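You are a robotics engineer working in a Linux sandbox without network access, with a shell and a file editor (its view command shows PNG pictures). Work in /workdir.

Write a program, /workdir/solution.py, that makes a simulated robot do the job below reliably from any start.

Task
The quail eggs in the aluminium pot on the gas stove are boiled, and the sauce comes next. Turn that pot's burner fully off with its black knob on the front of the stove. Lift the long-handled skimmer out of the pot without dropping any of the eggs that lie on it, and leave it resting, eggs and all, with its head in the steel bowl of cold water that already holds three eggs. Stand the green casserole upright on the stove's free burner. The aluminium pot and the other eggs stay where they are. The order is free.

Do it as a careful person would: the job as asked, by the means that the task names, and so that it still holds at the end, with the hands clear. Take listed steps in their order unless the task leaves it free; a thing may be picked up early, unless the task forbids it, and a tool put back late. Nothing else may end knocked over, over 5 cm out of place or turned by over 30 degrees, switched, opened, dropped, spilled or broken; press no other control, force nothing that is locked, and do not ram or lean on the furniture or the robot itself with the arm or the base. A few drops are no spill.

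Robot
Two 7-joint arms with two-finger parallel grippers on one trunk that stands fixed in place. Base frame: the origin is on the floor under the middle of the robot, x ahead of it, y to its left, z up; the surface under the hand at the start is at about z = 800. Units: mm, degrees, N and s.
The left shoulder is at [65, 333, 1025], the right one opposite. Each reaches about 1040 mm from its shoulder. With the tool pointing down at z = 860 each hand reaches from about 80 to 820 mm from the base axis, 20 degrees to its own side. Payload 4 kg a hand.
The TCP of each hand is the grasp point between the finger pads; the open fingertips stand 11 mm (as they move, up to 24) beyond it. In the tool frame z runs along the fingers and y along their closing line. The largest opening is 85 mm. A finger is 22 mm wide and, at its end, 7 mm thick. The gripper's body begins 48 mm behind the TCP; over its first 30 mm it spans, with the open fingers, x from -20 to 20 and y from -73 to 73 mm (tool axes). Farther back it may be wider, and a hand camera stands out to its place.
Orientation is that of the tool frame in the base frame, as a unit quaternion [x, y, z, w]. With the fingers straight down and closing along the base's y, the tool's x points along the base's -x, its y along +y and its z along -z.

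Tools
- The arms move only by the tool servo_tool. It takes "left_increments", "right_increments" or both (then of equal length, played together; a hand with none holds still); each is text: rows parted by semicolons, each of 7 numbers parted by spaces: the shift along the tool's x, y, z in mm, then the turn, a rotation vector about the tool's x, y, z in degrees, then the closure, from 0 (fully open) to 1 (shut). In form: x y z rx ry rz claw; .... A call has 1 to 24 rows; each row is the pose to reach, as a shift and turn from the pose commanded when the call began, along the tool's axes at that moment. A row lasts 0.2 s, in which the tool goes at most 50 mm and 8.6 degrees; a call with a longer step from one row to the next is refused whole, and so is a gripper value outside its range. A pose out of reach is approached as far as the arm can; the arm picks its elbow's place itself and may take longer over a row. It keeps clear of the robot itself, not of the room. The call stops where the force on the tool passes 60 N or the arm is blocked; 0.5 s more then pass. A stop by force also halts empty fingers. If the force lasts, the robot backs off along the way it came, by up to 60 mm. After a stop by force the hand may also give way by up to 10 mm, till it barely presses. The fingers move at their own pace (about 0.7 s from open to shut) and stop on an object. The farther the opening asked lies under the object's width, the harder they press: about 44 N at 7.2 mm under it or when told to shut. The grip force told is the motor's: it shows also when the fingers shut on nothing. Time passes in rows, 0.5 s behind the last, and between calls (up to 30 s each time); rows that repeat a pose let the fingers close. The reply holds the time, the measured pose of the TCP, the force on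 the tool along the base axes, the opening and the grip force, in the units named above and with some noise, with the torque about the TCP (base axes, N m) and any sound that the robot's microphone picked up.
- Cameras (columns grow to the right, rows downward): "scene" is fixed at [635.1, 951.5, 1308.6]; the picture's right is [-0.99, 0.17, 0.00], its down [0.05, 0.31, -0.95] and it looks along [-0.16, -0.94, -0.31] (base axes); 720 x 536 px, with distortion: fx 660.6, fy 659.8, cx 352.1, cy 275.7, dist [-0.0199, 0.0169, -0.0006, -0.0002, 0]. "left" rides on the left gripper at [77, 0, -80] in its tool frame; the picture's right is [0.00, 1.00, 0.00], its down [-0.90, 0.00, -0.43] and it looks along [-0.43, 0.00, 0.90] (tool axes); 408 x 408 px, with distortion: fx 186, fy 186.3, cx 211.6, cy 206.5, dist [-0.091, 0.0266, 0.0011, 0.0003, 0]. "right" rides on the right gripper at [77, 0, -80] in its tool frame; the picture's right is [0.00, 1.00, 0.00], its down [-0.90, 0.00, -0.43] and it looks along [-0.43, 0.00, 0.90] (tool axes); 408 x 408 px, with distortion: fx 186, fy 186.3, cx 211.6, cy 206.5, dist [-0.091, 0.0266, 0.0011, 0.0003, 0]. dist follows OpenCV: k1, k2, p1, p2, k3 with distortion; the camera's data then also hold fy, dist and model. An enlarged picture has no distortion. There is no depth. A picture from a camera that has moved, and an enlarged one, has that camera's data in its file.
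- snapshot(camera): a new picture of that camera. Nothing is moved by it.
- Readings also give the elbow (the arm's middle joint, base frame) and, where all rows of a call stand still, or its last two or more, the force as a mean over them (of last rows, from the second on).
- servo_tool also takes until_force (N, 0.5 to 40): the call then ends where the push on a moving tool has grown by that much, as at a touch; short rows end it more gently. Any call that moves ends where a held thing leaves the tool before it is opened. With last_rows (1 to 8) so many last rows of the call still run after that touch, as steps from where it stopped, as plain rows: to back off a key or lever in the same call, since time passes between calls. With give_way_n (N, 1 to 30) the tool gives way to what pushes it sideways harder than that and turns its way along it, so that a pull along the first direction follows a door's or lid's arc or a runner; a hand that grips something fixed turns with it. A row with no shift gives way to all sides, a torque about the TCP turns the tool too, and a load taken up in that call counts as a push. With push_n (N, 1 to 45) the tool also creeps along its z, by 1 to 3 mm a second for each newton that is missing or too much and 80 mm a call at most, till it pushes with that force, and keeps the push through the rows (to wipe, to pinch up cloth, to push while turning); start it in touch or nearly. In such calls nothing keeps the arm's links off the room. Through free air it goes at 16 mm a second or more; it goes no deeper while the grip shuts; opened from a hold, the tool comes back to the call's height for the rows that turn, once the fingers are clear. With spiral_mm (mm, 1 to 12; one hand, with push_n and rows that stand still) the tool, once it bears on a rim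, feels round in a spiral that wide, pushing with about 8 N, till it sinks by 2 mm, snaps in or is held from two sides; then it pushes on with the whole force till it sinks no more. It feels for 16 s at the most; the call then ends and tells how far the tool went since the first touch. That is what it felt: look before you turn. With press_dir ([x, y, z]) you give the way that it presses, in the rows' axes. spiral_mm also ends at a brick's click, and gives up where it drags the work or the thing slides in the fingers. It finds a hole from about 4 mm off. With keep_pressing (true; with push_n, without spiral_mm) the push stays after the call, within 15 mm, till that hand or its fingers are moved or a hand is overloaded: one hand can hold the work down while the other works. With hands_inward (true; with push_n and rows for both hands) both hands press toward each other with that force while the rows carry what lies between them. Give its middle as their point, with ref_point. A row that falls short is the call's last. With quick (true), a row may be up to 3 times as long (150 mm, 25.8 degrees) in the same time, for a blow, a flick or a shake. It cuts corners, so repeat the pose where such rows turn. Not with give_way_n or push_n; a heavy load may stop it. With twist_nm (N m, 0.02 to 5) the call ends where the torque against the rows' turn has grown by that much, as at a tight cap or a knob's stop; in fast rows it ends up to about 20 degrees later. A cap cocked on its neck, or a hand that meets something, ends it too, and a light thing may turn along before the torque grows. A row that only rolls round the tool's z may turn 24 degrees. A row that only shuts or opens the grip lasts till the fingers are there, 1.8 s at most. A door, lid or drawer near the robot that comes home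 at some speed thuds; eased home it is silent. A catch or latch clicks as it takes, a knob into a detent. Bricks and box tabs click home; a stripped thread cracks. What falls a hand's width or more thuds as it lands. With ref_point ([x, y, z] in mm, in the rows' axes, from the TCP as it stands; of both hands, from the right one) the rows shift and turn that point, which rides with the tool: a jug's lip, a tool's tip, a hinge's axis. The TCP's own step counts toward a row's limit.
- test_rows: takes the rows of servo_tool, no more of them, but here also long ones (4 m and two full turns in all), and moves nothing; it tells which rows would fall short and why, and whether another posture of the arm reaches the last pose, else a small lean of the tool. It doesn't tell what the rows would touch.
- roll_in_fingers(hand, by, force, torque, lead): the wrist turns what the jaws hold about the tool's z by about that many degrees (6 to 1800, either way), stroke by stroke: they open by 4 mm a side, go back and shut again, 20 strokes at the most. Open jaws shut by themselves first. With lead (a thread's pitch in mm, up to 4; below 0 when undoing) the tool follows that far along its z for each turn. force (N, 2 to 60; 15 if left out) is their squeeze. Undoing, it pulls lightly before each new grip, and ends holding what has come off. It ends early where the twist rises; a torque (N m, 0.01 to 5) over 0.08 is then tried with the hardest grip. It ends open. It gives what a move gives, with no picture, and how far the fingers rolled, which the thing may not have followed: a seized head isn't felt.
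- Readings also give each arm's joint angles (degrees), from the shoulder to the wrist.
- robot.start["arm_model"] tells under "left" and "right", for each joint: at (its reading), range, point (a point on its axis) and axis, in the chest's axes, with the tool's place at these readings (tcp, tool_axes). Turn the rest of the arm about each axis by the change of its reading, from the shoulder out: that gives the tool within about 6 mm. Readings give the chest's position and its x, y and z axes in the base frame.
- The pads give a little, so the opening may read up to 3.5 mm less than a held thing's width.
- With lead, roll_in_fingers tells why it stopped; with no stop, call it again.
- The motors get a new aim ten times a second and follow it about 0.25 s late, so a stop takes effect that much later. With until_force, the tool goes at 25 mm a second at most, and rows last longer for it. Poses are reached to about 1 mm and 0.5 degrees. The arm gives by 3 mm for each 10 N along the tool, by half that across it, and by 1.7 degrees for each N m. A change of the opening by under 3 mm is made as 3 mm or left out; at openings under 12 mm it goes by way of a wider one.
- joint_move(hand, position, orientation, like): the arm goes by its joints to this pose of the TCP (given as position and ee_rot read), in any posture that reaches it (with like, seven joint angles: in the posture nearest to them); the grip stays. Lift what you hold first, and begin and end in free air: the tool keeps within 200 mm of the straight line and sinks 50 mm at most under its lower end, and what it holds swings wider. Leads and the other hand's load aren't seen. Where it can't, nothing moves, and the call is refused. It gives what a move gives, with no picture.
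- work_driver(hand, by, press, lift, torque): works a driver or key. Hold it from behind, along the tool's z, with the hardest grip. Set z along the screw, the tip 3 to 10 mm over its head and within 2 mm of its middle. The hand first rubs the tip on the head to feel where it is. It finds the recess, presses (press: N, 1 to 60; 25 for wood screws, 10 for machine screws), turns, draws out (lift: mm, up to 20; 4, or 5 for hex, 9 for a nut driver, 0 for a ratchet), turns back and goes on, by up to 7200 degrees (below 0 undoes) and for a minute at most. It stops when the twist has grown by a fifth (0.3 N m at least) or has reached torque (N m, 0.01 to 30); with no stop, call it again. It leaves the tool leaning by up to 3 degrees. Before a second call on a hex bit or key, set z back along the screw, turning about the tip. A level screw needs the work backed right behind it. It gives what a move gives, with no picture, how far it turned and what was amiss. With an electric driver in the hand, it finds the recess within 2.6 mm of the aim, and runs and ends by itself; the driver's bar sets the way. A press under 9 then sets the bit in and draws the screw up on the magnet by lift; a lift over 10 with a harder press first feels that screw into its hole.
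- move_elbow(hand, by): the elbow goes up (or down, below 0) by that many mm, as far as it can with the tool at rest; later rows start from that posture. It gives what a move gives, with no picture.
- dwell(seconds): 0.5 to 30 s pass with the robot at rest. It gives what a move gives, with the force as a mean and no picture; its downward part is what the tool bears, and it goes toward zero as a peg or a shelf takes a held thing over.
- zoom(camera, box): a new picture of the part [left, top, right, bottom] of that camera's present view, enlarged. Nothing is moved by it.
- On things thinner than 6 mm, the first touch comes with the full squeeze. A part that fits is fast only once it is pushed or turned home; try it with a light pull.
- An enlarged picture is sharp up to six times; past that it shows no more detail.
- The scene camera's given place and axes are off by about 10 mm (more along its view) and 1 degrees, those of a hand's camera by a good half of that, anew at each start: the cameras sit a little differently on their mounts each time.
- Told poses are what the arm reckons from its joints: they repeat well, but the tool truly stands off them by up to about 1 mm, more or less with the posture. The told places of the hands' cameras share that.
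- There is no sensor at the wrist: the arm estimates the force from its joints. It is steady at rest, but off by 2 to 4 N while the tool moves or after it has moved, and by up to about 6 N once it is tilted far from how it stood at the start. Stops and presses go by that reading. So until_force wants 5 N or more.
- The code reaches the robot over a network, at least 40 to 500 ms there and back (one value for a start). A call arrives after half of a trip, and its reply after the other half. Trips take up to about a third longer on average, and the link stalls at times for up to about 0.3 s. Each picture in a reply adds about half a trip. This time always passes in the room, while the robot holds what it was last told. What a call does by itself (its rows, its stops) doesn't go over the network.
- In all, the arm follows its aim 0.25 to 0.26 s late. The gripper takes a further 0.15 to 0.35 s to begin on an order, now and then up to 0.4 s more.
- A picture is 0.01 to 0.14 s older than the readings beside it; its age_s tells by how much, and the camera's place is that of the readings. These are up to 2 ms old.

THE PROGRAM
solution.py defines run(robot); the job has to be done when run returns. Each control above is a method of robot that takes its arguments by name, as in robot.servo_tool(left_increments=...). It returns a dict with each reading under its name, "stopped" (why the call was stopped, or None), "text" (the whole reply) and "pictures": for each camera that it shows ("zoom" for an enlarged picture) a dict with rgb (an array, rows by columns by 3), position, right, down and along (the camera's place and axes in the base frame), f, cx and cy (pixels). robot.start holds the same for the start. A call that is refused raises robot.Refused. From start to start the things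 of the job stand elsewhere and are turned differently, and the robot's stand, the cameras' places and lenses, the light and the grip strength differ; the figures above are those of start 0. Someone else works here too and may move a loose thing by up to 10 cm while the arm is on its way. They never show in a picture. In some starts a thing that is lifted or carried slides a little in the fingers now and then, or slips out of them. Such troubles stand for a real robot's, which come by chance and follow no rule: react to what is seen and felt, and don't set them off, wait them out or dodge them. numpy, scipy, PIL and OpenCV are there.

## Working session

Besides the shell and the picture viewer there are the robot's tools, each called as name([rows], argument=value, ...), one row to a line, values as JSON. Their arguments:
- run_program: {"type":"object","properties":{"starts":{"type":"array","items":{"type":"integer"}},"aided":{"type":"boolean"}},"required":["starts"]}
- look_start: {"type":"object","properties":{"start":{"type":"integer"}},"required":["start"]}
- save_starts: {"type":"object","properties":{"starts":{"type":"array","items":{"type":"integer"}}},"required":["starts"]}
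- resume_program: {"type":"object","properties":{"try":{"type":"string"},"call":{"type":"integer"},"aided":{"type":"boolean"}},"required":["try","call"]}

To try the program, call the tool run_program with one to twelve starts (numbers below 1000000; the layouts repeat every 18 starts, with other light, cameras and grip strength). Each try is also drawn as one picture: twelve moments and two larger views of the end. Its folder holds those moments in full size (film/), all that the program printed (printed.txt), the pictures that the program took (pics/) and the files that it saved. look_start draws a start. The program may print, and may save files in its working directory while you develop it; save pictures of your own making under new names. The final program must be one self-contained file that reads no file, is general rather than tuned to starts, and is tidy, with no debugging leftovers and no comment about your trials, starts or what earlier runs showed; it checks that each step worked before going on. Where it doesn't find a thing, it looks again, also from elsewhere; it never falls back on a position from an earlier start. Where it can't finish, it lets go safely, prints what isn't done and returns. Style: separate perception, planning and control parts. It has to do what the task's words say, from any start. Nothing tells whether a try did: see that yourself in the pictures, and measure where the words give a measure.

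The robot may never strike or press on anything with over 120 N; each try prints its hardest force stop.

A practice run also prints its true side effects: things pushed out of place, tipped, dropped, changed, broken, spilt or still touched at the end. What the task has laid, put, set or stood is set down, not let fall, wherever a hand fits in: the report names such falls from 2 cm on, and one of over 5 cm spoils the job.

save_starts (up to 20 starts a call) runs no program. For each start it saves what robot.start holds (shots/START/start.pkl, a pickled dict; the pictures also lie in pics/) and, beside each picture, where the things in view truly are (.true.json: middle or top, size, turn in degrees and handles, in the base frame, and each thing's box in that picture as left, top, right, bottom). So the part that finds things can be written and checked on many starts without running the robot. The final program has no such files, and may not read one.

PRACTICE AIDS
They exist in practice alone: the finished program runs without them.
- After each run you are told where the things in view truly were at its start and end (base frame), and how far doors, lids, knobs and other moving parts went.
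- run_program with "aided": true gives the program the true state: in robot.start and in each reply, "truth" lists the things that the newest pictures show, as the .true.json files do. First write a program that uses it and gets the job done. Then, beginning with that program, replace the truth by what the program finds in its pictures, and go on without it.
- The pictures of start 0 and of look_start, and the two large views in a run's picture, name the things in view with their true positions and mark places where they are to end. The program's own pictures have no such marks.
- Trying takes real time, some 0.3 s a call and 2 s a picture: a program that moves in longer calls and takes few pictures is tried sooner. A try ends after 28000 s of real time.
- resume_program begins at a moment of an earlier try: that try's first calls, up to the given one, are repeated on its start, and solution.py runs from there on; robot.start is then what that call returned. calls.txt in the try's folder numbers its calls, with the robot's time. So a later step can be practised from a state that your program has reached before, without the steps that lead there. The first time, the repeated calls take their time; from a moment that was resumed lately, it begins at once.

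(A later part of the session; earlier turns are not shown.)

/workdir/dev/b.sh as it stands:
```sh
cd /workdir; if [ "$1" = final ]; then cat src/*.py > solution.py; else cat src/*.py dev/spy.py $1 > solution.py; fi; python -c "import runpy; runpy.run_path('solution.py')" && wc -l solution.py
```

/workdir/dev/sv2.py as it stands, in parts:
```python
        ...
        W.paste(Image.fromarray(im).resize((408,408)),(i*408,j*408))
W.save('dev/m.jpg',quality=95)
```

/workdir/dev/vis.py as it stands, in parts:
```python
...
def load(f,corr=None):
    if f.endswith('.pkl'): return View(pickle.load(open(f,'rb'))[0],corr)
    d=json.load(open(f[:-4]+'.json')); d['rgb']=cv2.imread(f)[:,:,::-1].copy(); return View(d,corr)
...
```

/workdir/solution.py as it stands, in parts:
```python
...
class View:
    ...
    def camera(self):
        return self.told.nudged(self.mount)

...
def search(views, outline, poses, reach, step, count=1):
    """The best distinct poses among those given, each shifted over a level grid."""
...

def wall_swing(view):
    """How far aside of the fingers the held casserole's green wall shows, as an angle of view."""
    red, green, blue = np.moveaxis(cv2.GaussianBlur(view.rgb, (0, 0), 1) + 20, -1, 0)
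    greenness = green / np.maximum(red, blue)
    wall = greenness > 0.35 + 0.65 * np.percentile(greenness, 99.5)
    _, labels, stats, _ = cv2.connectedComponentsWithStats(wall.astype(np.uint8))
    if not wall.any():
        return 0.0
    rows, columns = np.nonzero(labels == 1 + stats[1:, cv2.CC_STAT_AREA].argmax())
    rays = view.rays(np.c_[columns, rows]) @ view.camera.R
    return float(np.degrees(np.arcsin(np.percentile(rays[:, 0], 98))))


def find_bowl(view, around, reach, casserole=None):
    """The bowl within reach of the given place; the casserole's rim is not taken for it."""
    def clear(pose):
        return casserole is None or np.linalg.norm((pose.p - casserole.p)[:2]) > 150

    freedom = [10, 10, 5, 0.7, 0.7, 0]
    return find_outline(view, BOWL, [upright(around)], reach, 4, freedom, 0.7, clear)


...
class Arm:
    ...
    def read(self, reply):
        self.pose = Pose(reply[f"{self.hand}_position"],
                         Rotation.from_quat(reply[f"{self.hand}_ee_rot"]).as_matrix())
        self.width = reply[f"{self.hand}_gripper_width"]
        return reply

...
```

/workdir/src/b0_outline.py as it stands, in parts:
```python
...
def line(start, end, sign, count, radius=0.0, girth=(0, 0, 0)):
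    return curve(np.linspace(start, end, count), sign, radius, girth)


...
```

```bash
cd /workdir && cat dev/slide.py | head -40; cat dev/probe_slip.tpl | head -60; grep -v "TEXT" runs/050_start512007/dbg.txt | grep -n -E "wall_swing|casserole" | head -80
```

```text
import sys,pickle,numpy as np
from scipy.spatial.transform import Rotation as Rot
for d in sys.argv[1:]:
    L=pickle.load(open(d+'/log.pkl','rb')); o={'skimmer':[],'green casserole':[]}
    for n,name,r in L:
        if r.get('right_grasp_force',0)>10:
            p=np.array(r['right_position']); R=Rot.from_quat(r['right_ee_rot']).as_matrix()
            for t in r.get('truth',[]):
                if t['name'] in o:
                    q=R.T@(np.array(t['centre'])-p)
                    if np.linalg.norm(q)<(170 if t['name']=='skimmer' else 135) and abs(q[0])<40: o[t['name']].append(q)
    print(d[5:],*[(k[:5],len(v),np.round(v[1]).tolist(),np.round(np.ptp(v[1:-1],axis=0)).tolist()) for k,v in o.items() if len(v)>3])

def run(robot):
    global _log
    _log=open('dbg.txt','w'); r=Spy(robot)
    rep=robot.dwell(seconds=0.5)
    a=Arm.__new__(Arm); a.robot,a.hand,a.trail,a.mount=r,'right',[],np.zeros(6); a.read(rep); a.opening=RIM_OPENING; a.lens=None
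    def cas():
        t=robot.snapshot(camera='scene').get('truth',[]); return [x for x in t if 'casserole' in x['name']][0]
    def tell():
        c=cas(); d=robot.dwell(seconds=0.5)
        return 'w%.1f g%d t%d z%d S%.1f'%(d['right_gripper_width'],d['right_grasp_force'],c['tilt'],c['centre'][2]-865-(a.pose.p[2]-g.p[2]),wall_swing(a.look()))
    for off,rad,z,slope in VARIANTS:
        c=cas(); place=np.array([*c['centre'][:2],800]); side=c['yaw']+off; side=SIDE+wrap(side-SIDE,180); out=heading(side)
        g=Pose(place+out*rad+Z*z,axes(-out*slope-Z,np.cross(Z,out)))
        a.opening=RIM_OPENING; a.follow(backed(g,70)); ok=a.follow(g,step=6,until_force=12)
        a.grip(0); a.trail=[a.pose]; res=['%s w%.1f'%(ok,a.width)]
        for h in LIFTS:
            a.follow(g.shifted(Z*h),step=6); res.append('+%d '%h+tell())
            if not a.holding or cas()['tilt']>19: break
        else:
            a.follow(*[g.shifted(Z*k) for k in (100,55,100,55,100,55,100,65)],step=49); res.append('shaken '+tell())
        a.follow(g.shifted(Z*3),step=6); a.release(); a.follow(backed(a.pose,70),step=12)
        print((off,rad,z,slope),place[:2].tolist(),' | '.join(res))
5:      # green casserole [[365.0, -107.0, 865.0], 93.0, 0]
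11:      # green casserole [[365.0, -107.0, 871.0], 93.0, 3]
13:      # green casserole [[365.0, -107.0, 945.0], 93.0, 5]
15:   > wall_swing 0.1 [] 0.0s
17:      # green casserole [[363.0, -107.0, 936.0], 93.0, 6]
19:   > wall_swing 0.1 [] 0.0s
21:      # green casserole [[363.0, -107.0, 895.0], 93.0, 6]
23:      # green casserole [[359.0, -106.0, 865.0], 93.0, 0]
25:      # green casserole [[358.0, -106.0, 865.0], 93.0, 0]
27:   > wall_swing 2.9 [] 0.0s
29:      # green casserole [[362.0, -106.0, 875.0], 93.0, 9]
31:      # green casserole [[363.0, -106.0, 875.0], 93.0, 9]
32:   > wall_swing 6.8 [] 0.0s
34:      # green casserole [[361.0, -106.0, 873.0], 93.0, 7]
36:      # green casserole [[358.0, -106.0, 865.0], 93.0, 0]
38:      # green casserole [[351.0, -106.0, 867.0], 93.0, 1]
40:   > wall_swing 4.7 [] 0.0s
42:      # green casserole [[360.0, -105.0, 876.0], 93.0, 10]
44:   > wall_swing 7.4 [] 0.0s
46:      # green casserole [[361.0, -106.0, 873.0], 93.0, 7]
48:      # green casserole [[358.0, -106.0, 865.0], 94.0, 0]
55:      # green casserole [[358.0, -107.0, 871.0], 94.0, 3]
57:      # green casserole [[358.0, -108.0, 946.0], 94.0, 6]
59:      # green casserole [[358.0, -107.0, 946.0], 94.0, 6]
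60:   > wall_swing 0.1 [] 0.0s
62:      # green casserole [[357.0, -106.0, 933.0], 94.0, 4]
64:   > wall_swing 0.7 [] 0.0s
66:      # green casserole [[357.0, -105.0, 894.0], 94.0, 4]
68:      # green casserole [[356.0, -104.0, 865.0], 93.0, 0]
70:      # green casserole [[353.0, -102.0, 866.0], 94.0, 0]
72:   > wall_swing 3.5 [] 0.0s
74:      # green casserole [[355.0, -106.0, 875.0], 94.0, 9]
76:   > wall_swing 6.5 [] 0.0s
78:      # green casserole [[355.0, -105.0, 873.0], 94.0, 7]
80:      # green casserole [[357.0, -106.0, 869.0], 94.0, 3]
82:      # green casserole [[351.0, -101.0, 870.0], 94.0, 4]
84:   > wall_swing 5.7 [] 0.0s
86:      # green casserole [[358.0, -107.0, 880.0], 93.0, 13]
88:   > wall_swing 8.1 [] 0.0s
90:      # green casserole [[353.0, -104.0, 871.0], 94.0, 4]
92:      # green casserole [[353.0, -104.0, 865.0], 94.0, 0]
97:      # green casserole [[353.0, -103.0, 865.0], 95.0, 0]
100:      # green casserole [[351.0, -102.0, 869.0], 94.0, 3]
102:      # green casserole [[352.0, -101.0, 948.0], 94.0, 5]
104:      # green casserole [[352.0, -101.0, 947.0], 94.0, 5]
105:   > wall_swing 1.7 [] 0.0s
107:      # green casserole [[350.0, -103.0, 934.0], 94.0, 4]
109:   > wall_swing 2.0 [] 0.0s
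111:      # green casserole [[350.0, -103.0, 894.0], 94.0, 4]
113:      # green casserole [[353.0, -103.0, 865.0], 96.0, 0]
115:      # green casserole [[347.0, -106.0, 866.0], 94.0, 0]
117:   > wall_swing 4.4 [] 0.0s
119:      # green casserole [[350.0, -102.0, 876.0], 95.0, 10]
121:      # green casserole [[350.0, -102.0, 877.0], 94.0, 9]
122:   > wall_swing 7.5 [] 0.0s
124:      # green casserole [[349.0, -105.0, 874.0], 94.0, 7]
126:      # green casserole [[350.0, -104.0, 869.0], 94.0, 3]
128:      # green casserole [[345.0, -108.0, 870.0], 94.0, 4]
130:   > wall_swing 6.2 [] 0.0s
132:      # green casserole [[351.0, -102.0, 880.0], 95.0, 13]
134:   > wall_swing 8.4 [] 0.0s
136:      # green casserole [[347.0, -106.0, 872.0], 94.0, 5]
138:      # green casserole [[347.0, -107.0, 865.0], 94.0, 0]
145:      # green casserole [[345.0, -107.0, 870.0], 94.0, 4]
147:      # green casserole [[348.0, -106.0, 949.0], 94.0, 6]
149:      # green casserole [[349.0, -106.0, 949.0], 94.0, 6]
150:   > wall_swing 0.4 [] 0.0s
152:      # green casserole [[345.0, -108.0, 934.0], 94.0, 4]
154:      # green casserole [[345.0, -108.0, 936.0], 94.0, 5]
155:   > wall_swing 1.0 [] 0.0s
157:      # green casserole [[344.0, -108.0, 896.0], 94.0, 5]
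159:      # green casserole [[346.0, -108.0, 865.0], 95.0, 0]
161:      # green casserole [[339.0, -110.0, 866.0], 95.0, 0]
163:   > wall_swing 3.8 [] 0.0s
165:      # green casserole [[344.0, -106.0, 876.0], 94.0, 9]
167:   > wall_swing 7.4 [] 0.0s
169:      # green casserole [[343.0, -107.0, 873.0], 94.0, 7]
171:      # green casserole [[345.0, -106.0, 868.0], 94.0, 2]
173:      # green casserole [[337.0, -111.0, 869.0], 94.0, 3]
175:   > wall_swing 5.6 [] 0.0s
```

```bash
cd /workdir && cat > dev/held.py <<'EOF'
"""collect pictures of the held casserole"""
import sys,json,glob,re,os,pickle,numpy as np,cv2
out=[]
for d in sorted(glob.glob('runs/05*')):
    if os.path.exists(d+'/dbg.txt'):
        last=None; tilt=None
        for l in open(d+'/dbg.txt'):
            m=re.match(r'(\d+) snapshot',l)
            if m: last=int(m.group(1))
            if '# green casserole' in l: tilt=l.strip()
            if 'wall_swing' in l:
                pic,truth=pickle.load(open(f'{d}/p{last:03d}.pkl','rb'))
                t=[t for t in (truth or []) if t['name']=='green casserole']
                out.append((f'{d[5:]}/{last}',pic,t[0].get('tilt') if t else None))
    else:
        for f in sorted(glob.glob(d+'/pics/*_right.json')):
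            j=json.load(open(f)); rgb=cv2.imread(f[:-4]+'png')[:,:,::-1]
            # fingers nearly shut: the middle of the lower picture is dark
            a=np.array(j['along']); 
            dark=np.median(rgb[300:400,165:195])<70 and np.median(rgb[300:400,240:260])<70 and np.median(rgb[255:290,190:200])<75
            if dark and -0.95<a[2]<-0.7 and j['position'][2]<1260:
                j['rgb']=rgb; out.append((f'{d[5:]}/{os.path.basename(f)[:3]}',j,None))
pickle.dump(out,open('dev/held.pkl','wb')); print(len(out)); print([ (n,t) for n,_,t in out])
EOF
python3 dev/held.py
```

```text
125
[('050_start512007/5', 5), ('050_start512007/7', 6), ('050_start512007/11', 0), ('050_start512007/13', 9), ('050_start512007/17', 1), ('050_start512007/19', 10), ('050_start512007/29', 6), ('050_start512007/31', 4), ('050_start512007/35', 0), ('050_start512007/37', 9), ('050_start512007/41', 4), ('050_start512007/43', 13), ('050_start512007/53', 5), ('050_start512007/55', 4), ('050_start512007/59', 0), ('050_start512007/61', 9), ('050_start512007/65', 4), ('050_start512007/67', 13), ('050_start512007/77', 6), ('050_start512007/79', 5), ('050_start512007/83', 0), ('050_start512007/85', 9), ('050_start512007/89', 3), ('050_start512007/91', 12), ('051_start65/5', 10), ('051_start65/7', 9), ('051_start65/17', 6), ('051_start65/19', 6), ('051_start65/29', 3), ('051_start65/31', 2), ('051_start65/41', 7), ('051_start65/43', 6), ('051_start65/53', 6), ('051_start65/55', 5), ('051_start65/65', 6), ('051_start65/67', 5), ('052_start148813/5', 1), ('052_start148813/7', 5), ('052_start148813/17', 1), ('052_start148813/19', 8), ('052_start148813/29', 4), ('052_start148813/31', 10), ('052_start148813/41', 3), ('052_start148813/43', 10), ('052_start148813/53', 3), ('052_start148813/55', 7),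 ('052_start148813/65', 9), ('052_start148813/67', 8), ('053_start148813/43', None), ('053_start148813/46', None), ('053_start148813/49', None), ('053_start271828/53', None), ('053_start271828/55', None), ('053_start271828/58', None), ('053_start412/44', None), ('053_start412/46', None), ('053_start412/49', None), ('053_start512007/61', None), ('053_start512007/63', None), ('053_start512007/66', None), ('053_start68/43', None), ('053_start68/45', None), ('053_start68/48', None), ('054_start148813/65', None), ('054_start148813/91', None), ('054_start148813/94', None), ('054_start148813/97', None), ('054_start41/57', None), ('054_start41/59', None), ('054_start41/62', None), ('054_start41/90', None), ('054_start41/92', None), ('054_start41/95', None), ('055_start500/007', None), ('055_start500/045', None), ('055_start500/049', None), ('055_start500/065', None), ('055_start500/067', None), ('055_start500/071', None), ('055_start501/007', None), ('055_start501/065', None), ('055_start503/055', None), ('055_start503/059', None), ('055_start503/063', None), ('055_start503/072', None), ('055_start504/000', None), ('055_start504/071', None), ('055_start504/080', None), ('055_start505/055', None), ('055_start505/060', None), ('055_start505/064', None), ('055_start506/000', None), ('055_start506/007', None), ('055_start506/046', None), ('055_start506/064', None), ('055_start506/073', None), ('055_start507/007', None), ('055_start507/045', None), ('055_start507/055', None), ('055_start507/058', None), ('055_start507/062', None), ('055_start507/071', None), ('055_start508/067', None), ('055_start508/071', None), ('055_start509/050', None), ('055_start509/056', None), ('055_start509/059', None), ('055_start509/063', None), ('055_start509/072', None), ('055_start510/056', None), ('055_start510/058',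 None), ('055_start510/062', None), ('055_start510/098', None), ('055_start510/100', None), ('055_start510/104', None), ('055_start510/137', None), ('055_start510/140', None), ('055_start510/144', None), ('055_start510/176', None), ('055_start510/180', None), ('055_start510/183', None), ('055_start510/215', None), ('055_start510/219', None), ('055_start510/222', None), ('055_start511/058', None)]
```

```bash
cd /workdir && cat > dev/held.py <<'EOF'
"""collect pictures of the held casserole"""
import sys,json,glob,re,os,pickle,numpy as np,cv2
out=[]
for d in sorted(glob.glob('runs/0[5-9]*')):
    if os.path.exists(d+'/dbg.txt'):
        last=None
        for l in open(d+'/dbg.txt'):
            m=re.match(r'(\d+) snapshot',l)
            if m: last=int(m.group(1))
            if 'wall_swing' in l:
                pic,truth=pickle.load(open(f'{d}/p{last:03d}.pkl','rb'))
                t=[t for t in (truth or []) if t['name']=='green casserole']
                out.append((f'{d[5:]}/{last}',pic,t[0].get('tilt') if t else None))
    else:
        fs=[f for f in sorted(glob.glob(d+'/pics/*.json')) if not os.path.basename(f).startswith('000')]
        calls=[l.split()[3] for l in open(d+'/calls.txt') if len(l.split())>3 and l.split()[2]=='s']
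        k=0; groups=[]
        for c in calls:
            if c=='test_rows': groups.append([])
            if c in('snapshot','zoom'):
                if groups: groups[-1].append(fs[k])
                k+=1
        for g in groups:
            if len(g)>=4:
                for f in g[1:4]:
                    j=json.load(open(f)); j['rgb']=cv2.imread(f[:-4]+'png')[:,:,::-1]; out.append((f'{d[5:]}/{os.path.basename(f)[:3]}',j,None))
pickle.dump(out,open('dev/held.pkl','wb')); print(len(out))
EOF
python3 dev/held.py
cat > dev/sw.py <<'EOF'
import sys,json,glob,runpy,pickle,numpy as np,cv2,re
S=runpy.run_path('solution.py'); ims=[]
for n,j,t in pickle.load(open('dev/held.pkl','rb')):
    if not re.search(sys.argv[1],n): continue
    v=S['View'](j,np.zeros(6),7); s=S['wall_swing'](v)
    red, green, blue = np.moveaxis(cv2.GaussianBlur(v.rgb, (0, 0), 1) + 20, -1, 0)
    g = green / np.maximum(red, blue)
    wall = g > 0.35 + 0.65 * np.percentile(g, 99.5)
    im=np.ascontiguousarray(j['rgb'][:,:,::-1]).copy(); cs,_=cv2.findContours(wall.astype(np.uint8),cv2.RETR_LIST,cv2.CHAIN_APPROX_NONE); cv2.drawContours(im,cs,-1,(0,0,255),1)
    im=im[20:300,90:330].copy()
    cv2.putText(im,f'{n[9:]} {s:.1f} {t if t is not None else ""}',(2,14),0,0.5,(0,255,255),1); ims.append(im)
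N=6
ims=ims[int(sys.argv[2]):][:30] if len(sys.argv)>2 else ims
while len(ims)%N: ims.append(ims[0]*0)
cv2.imwrite('dev/m.jpg',np.vstack([np.hstack(ims[i:i+N]) for i in range(0,len(ims),N)]))
EOF
python3 dev/sw.py '055_start5(0|11)' 0
```

```text
121
```

View /workdir/dev/m.jpg

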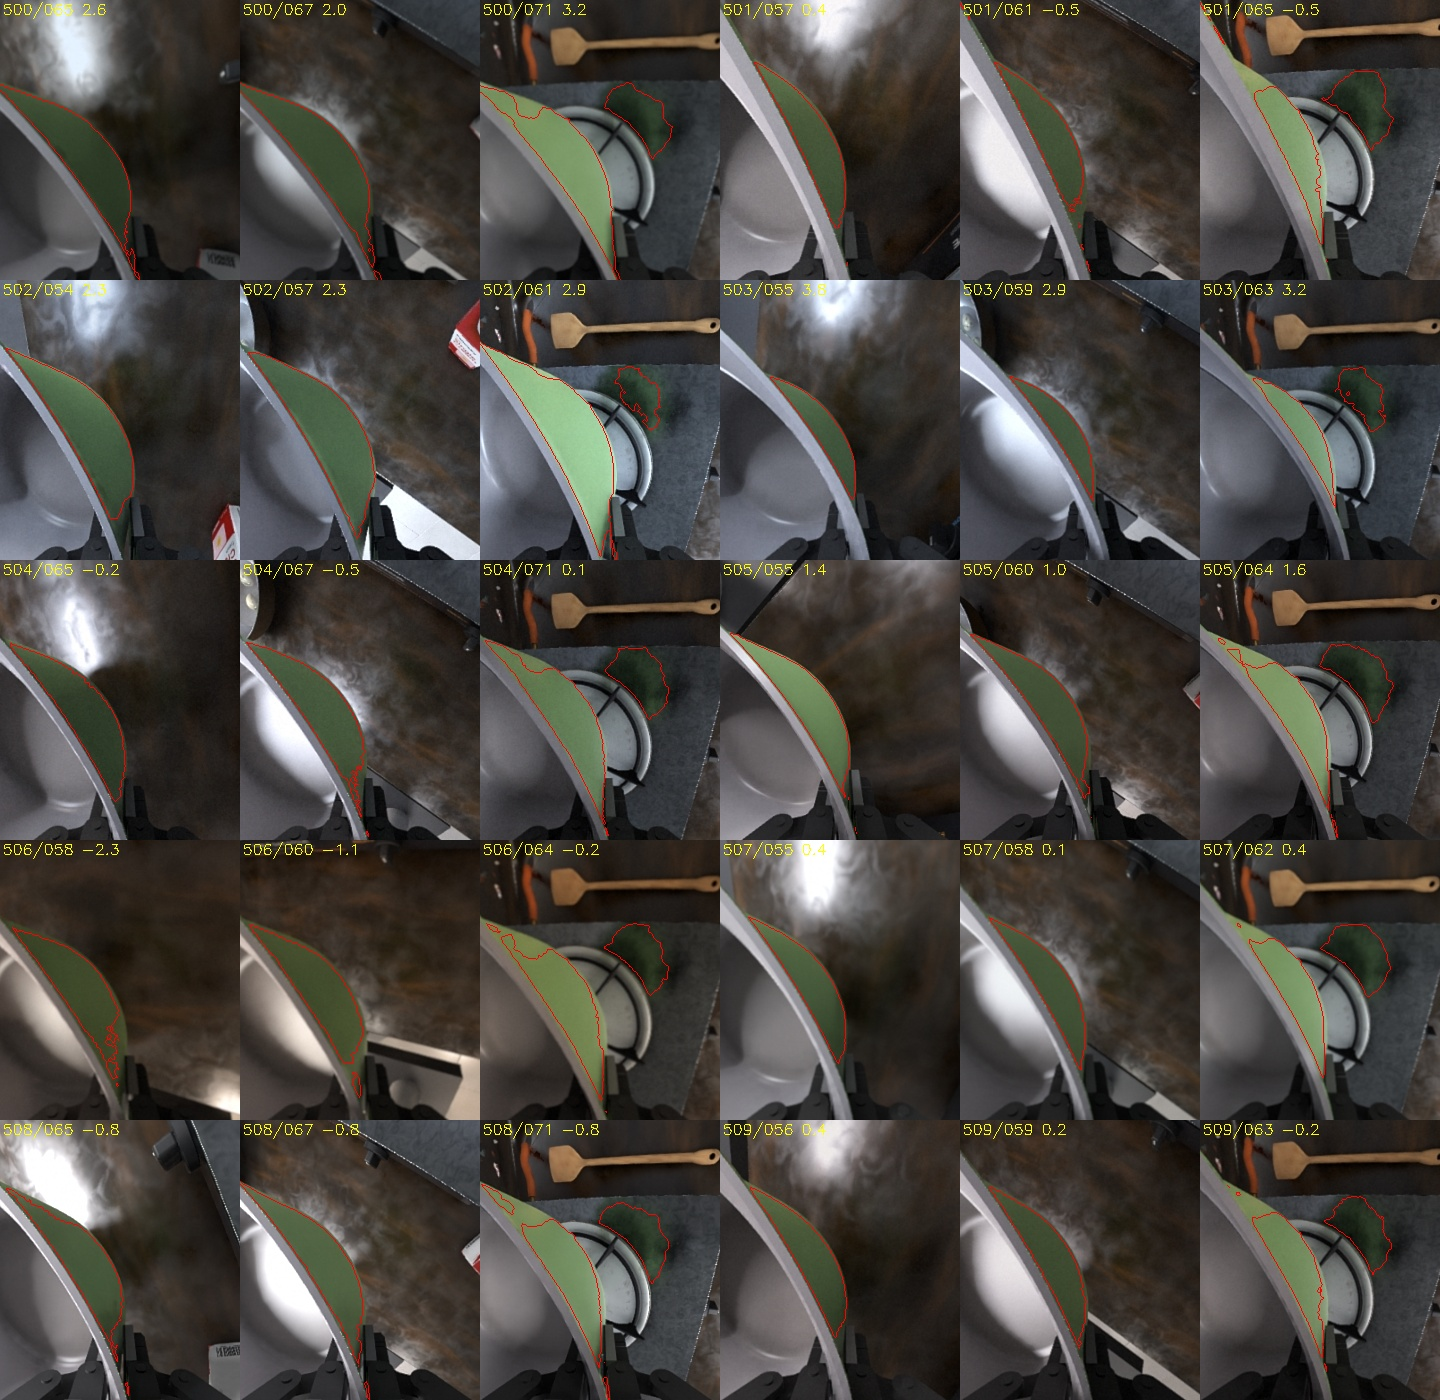

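```bash
cd /workdir && cat > dev/sw2.py <<'EOF'
import sys,runpy,pickle,numpy as np,cv2
S=runpy.run_path('solution.py')
def new(view,thr):
    rgb = cv2.GaussianBlur(view.rgb, (0, 0), 1) + 20
    red, green, blue = np.moveaxis(rgb, -1, 0)
    greenness = green / np.maximum(red, blue)
    inner = int(view.middle[0] - 0.05 * view.focal[0])
    wall = greenness > thr(greenness,inner)
    labels = cv2.connectedComponents(wall.astype(np.uint8))[1]
    beside = labels[:, :inner][wall[:, :inner]]
    if not beside.size: return 0.0,0
    rows, columns = np.nonzero(labels == np.bincount(beside).argmax())
    rays = view.rays(np.c_[columns, rows]) @ view.camera.R
    c=np.sort(np.bincount(beside))[::-1]
    return float(np.degrees(np.arcsin(np.percentile(rays[:, 0], 98)))),c[:2].tolist()
for n,j,t in pickle.load(open('dev/held.pkl','rb')):
    v=S['View'](j,np.zeros(6),7)
    rgb = cv2.GaussianBlur(v.rgb, (0, 0), 1) + 20
    g=rgb[...,1]/np.maximum(rgb[...,0],rgb[...,2])
    a=new(v,lambda g,i:0.35+0.65*np.percentile(g,99.5)); b=new(v,lambda g,i:max(1.04,0.35+0.65*np.percentile(g,99.5)))
    o=S['wall_swing'](v)
    if abs(o-a[0])>0.3 or abs(a[0]-b[0])>.3 or n.startswith('055') : print(n[4:],t,'old %.1f new %.1f floor %.1f'%(o,a[0],b[0]),b[1],'p99.5 %.2f  interior %.2f'%(np.percentile(g,99.5),np.median(g[150:280,20:100])))
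EOF
python3 dev/sw2.py
```

```text
start500/065 None old 2.6 new 2.6 floor 2.6 [5330, 0] p99.5 1.22  interior 0.96
start500/067 None old 2.0 new 2.0 floor 2.0 [5486, 0] p99.5 1.22  interior 0.96
start500/071 None old 3.2 new 3.2 floor 3.2 [5071, 0] p99.5 1.24  interior 0.97
start501/057 None old 0.4 new 0.4 floor 0.4 [3722, 0] p99.5 1.19  interior 0.96
start501/061 None old -0.5 new -0.5 floor -0.5 [3616, 15] p99.5 1.18  interior 0.96
start501/065 None old -0.5 new -0.5 floor -0.5 [3257, 40] p99.5 1.22  interior 0.96
start502/054 None old 2.3 new 2.3 floor 2.3 [5899, 0] p99.5 1.28  interior 0.91
start502/057 None old 2.3 new 2.3 floor 2.3 [6218, 0] p99.5 1.27  interior 0.90
start502/061 None old 2.9 new 2.9 floor 2.9 [6627, 16] p99.5 1.28  interior 0.90
start503/055 None old 3.8 new 3.8 floor 3.8 [1656, 0] p99.5 1.24  interior 0.91
start503/059 None old 2.9 new 2.9 floor 2.9 [1637, 0] p99.5 1.23  interior 0.92
start503/063 None old 3.2 new 3.2 floor 3.2 [1669, 0] p99.5 1.25  interior 0.92
start504/065 None old -0.2 new -0.2 floor -0.2 [4898, 0] p99.5 1.21  interior 0.96
start504/067 None old -0.5 new -0.5 floor -0.5 [4984, 0] p99.5 1.21  interior 0.95
start504/071 None old 0.1 new 0.1 floor 0.1 [4829, 0] p99.5 1.23  interior 0.95
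start505/055 None old 1.4 new 1.4 floor 1.4 [3980, 0] p99.5 1.22  interior 0.96
start505/060 None old 1.0 new 1.0 floor 1.0 [3898, 0] p99.5 1.18  interior 0.96
start505/064 None old 1.6 new 1.6 floor 1.6 [3303, 32] p99.5 1.20  interior 0.96
start506/058 None old -2.3 new -2.3 floor -2.3 [4827, 0] p99.5 1.13  interior 0.91
start506/060 None old -1.1 new -1.1 floor -1.1 [4921, 0] p99.5 1.12  interior 0.91
start506/064 None old -0.2 new -0.2 floor -0.2 [4507, 59] p99.5 1.15  interior 0.92
start507/055 None old 0.4 new 0.4 floor 0.4 [3286, 0] p99.5 1.20  interior 0.97
start507/058 None old 0.1 new 0.1 floor 0.1 [3264, 0] p99.5 1.19  interior 0.97
start507/062 None old 0.4 new 0.4 floor 0.4 [2920, 13] p99.5 1.23  interior 0.97
start508/065 None old -0.8 new -0.8 floor -0.8 [4541, 0] p99.5 1.19  interior 0.96
start508/067 None old -0.8 new -0.8 floor -0.8 [4929, 0] p99.5 1.19  interior 0.96
start508/071 None old -0.8 new -0.8 floor -0.8 [3970, 296] p99.5 1.21  interior 0.97
start509/056 None old 0.4 new 0.4 floor 0.4 [3545, 0] p99.5 1.17  interior 0.95
start509/059 None old 0.2 new 0.2 floor 0.2 [3558, 0] p99.5 1.15  interior 0.95
start509/063 None old -0.2 new -0.2 floor -0.2 [3097, 16] p99.5 1.19  interior 0.96
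start510/056 None old 2.9 new 2.9 floor 2.9 [352, 0] p99.5 1.06  interior 0.95
start510/058 None old 2.9 new 2.9 floor 2.6 [305, 0] p99.5 1.04  interior 0.95
start510/062 None old 19.0 new -0.5 floor -0.5 [221, 0] p99.5 1.19  interior 0.96
start510/098 None old 2.6 new 2.6 floor 2.6 [743, 0] p99.5 1.12  interior 0.95
start510/100 None old 2.3 new 2.3 floor 2.3 [692, 0] p99.5 1.13  interior 0.95
start510/104 None old 18.6 new 0.4 floor 0.4 [726, 0] p99.5 1.19  interior 0.96
start510/137 None old 2.6 new 2.6 floor 2.6 [1425, 0] p99.5 1.19  interior 0.96
start510/140 None old 2.0 new 2.0 floor 2.0 [1292, 0] p99.5 1.14  interior 0.95
start510/144 None old 18.8 new 0.1 floor 0.1 [1265, 0] p99.5 1.19  interior 0.96
start510/176 None old 2.3 new 2.3 floor 2.3 [2114, 0] p99.5 1.19  interior 0.96
start510/180 None old 1.7 new 1.7 floor 1.7 [1966, 0] p99.5 1.14  interior 0.95
start510/183 None old 19.3 new 1.0 floor 1.0 [1759, 0] p99.5 1.19  interior 0.96
start510/215 None old 2.0 new 2.0 floor 2.0 [2327, 0] p99.5 1.19  interior 0.96
start510/219 None old 1.4 new 1.4 floor 1.4 [2136, 0] p99.5 1.15  interior 0.95
start510/222 None old 18.8 new 1.4 floor 1.4 [1940, 0] p99.5 1.19  interior 0.96
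start511/054 None old -0.8 new -0.8 floor -0.8 [11550, 0] p99.5 1.16  interior 0.94
start511/058 None old -1.1 new -1.1 floor -1.1 [11215, 22] p99.5 1.16  interior 0.93
start511/062 None old -0.2 new -0.2 floor -0.2 [11431, 0] p99.5 1.19  interior 0.96
```

```bash
cd /workdir && python3 - <<'EOF'
import glob
f=[f for f in glob.glob('src/*.py') if 'def wall_swing' in open(f).read()][0]
s=open(f).read()
a=s.index('def wall_swing'); b=s.index('def find_bowl')
s=s[:a]+'''def wall_swing(view):
    """How far aside of the fingers the held casserole's green wall shows, as an angle of view.

    The wall is the green patch that runs on along the rim, unlike its reflection in the stove.
    """
    red, green, blue = np.moveaxis(cv2.GaussianBlur(view.rgb, (0, 0), 1) + 20, -1, 0)
    greenness = green / np.maximum(red, blue)
    patches = greenness > max(1.04, 0.35 + 0.65 * np.percentile(greenness, 99.5))
    labels = cv2.connectedComponents(patches.astype(np.uint8))[1]
    rim_side = labels[:, :int(view.middle[0] - 0.05 * view.focal[0])]
    areas = np.bincount(rim_side[rim_side > 0], minlength=1)
    if areas.max() < 150:
        return 0.0
    rows, columns = np.nonzero(labels == areas.argmax())
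    rays = view.rays(np.c_[columns, rows]) @ view.camera.R
    return float(np.degrees(np.arcsin(np.percentile(rays[:, 0], 98))))


'''+s[b:]
open(f,'w').write(s)
EOF
sh dev/b.sh final; awk 'length>100' solution.py
cat > dev/sw3.py <<'EOF'
import runpy,pickle,numpy as np,glob,json,cv2
S=runpy.run_path('solution.py'); O=runpy.run_path('dev/final_v5.py')
for n,j,t in pickle.load(open('dev/held.pkl','rb')):
    v=S['View'](j,np.zeros(6),7); a,b=O['wall_swing'](v),S['wall_swing'](v)
    if abs(a-b)>0.4 or b>6: print(n,t,round(a,1),round(b,1))
# the pictures with true slides (shallow pinch)
for d in ['runs/043_start148813','runs/043_start512007']:
    r=[]
    for f in sorted(glob.glob(d+'/pics/*_right.json')):
        j=json.load(open(f)); j['rgb']=cv2.imread(f[:-4]+'png')[:,:,::-1]; v=S['View'](j,np.zeros(6),7)
        r.append((f[-14:-11],round(O['wall_swing'](v),1),round(S['wall_swing'](v),1)))
    print(d,r)
EOF
python3 dev/sw3.py
```

```text
1142 solution.py
050_start512007/13 9 6.8 6.8
050_start512007/19 10 7.4 7.4
050_start512007/37 9 6.5 6.5
050_start512007/43 13 8.1 8.1
050_start512007/59 0 4.4 0.0
050_start512007/61 9 7.5 7.5
050_start512007/65 4 6.2 6.2
050_start512007/67 13 8.4 8.4
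050_start512007/85 9 7.4 7.4
050_start512007/91 12 8.4 8.4
052_start148813/65 9 7.4 7.4
052_start148813/67 8 6.6 6.6
055_start510/062 None 19.0 -0.5
055_start510/104 None 18.6 0.4
055_start510/144 None 18.8 0.1
055_start510/183 None 19.3 1.0
055_start510/222 None 18.8 1.4
runs/043_start148813 [('000', 39.9, 0.0), ('007', -25.2, 0.0), ('009', 48.0, 0.0), ('012', -38.1, -38.1), ('014', -15.3, 0.0), ('022', -32.7, 0.0), ('037', -32.6, 0.0), ('045', -25.0, 0.0), ('049', 5.6, 0.0), ('075', -31.4, -31.4), ('078', -11.7, -12.0), ('081', -41.3, -41.3), ('085', -1.4, -1.4), ('102', -31.5, -31.5), ('105', -11.7, -12.0), ('108', -41.1, -41.1), ('112', 23.5, 0.0), ('128', -31.1, -31.1), ('131', -11.4, -11.7), ('133', -41.2, -41.2), ('137', 23.5, 0.0), ('152', -31.5, -31.5), ('155', -11.4, -11.4), ('157', -41.1, -41.1), ('161', 23.6, 0.0)]
runs/043_start512007 [('000', 15.2, 0.0), ('007', 2.9, 0.0), ('009', 48.4, 0.0), ('012', -32.8, -32.8), ('014', -28.8, 0.0), ('022', 32.5, 0.0), ('037', 33.0, 0.0), ('044', 43.9, 0.0), ('048', 3.5, 3.5), ('055', 6.6, 6.6), ('083', -4.8, -4.8), ('086', 9.9, 9.9), ('089', -15.8, -15.8), ('093', 8.9, 8.9), ('097', 15.1, 2.3), ('103', 7.1, 7.1), ('111', -39.4, -39.4)]
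```

```bash
cd /workdir && python3 - <<'EOF'
import cv2,numpy as np,pickle
ims=[]
for f in ['runs/043_start512007/pics/055_right.png','runs/043_start512007/pics/093_right.png','runs/043_start512007/pics/097_right.png','runs/043_start148813/pics/049_right.png','runs/043_start148813/pics/112_right.png','runs/050_start512007/p059.jpg','runs/050_start512007/p067.jpg','runs/052_start148813/p065.jpg']:
    im=cv2.imread(f); cv2.line(im,(202,0),(202,408),(0,0,255),1); cv2.putText(im,f[5:].replace('/pics',''),(2,14),0,0.5,(0,255,255),1); ims.append(im)
cv2.imwrite('dev/m.jpg',np.vstack([np.hstack(ims[:4]),np.hstack(ims[4:])]))
EOF
```

```text
(no output)
```

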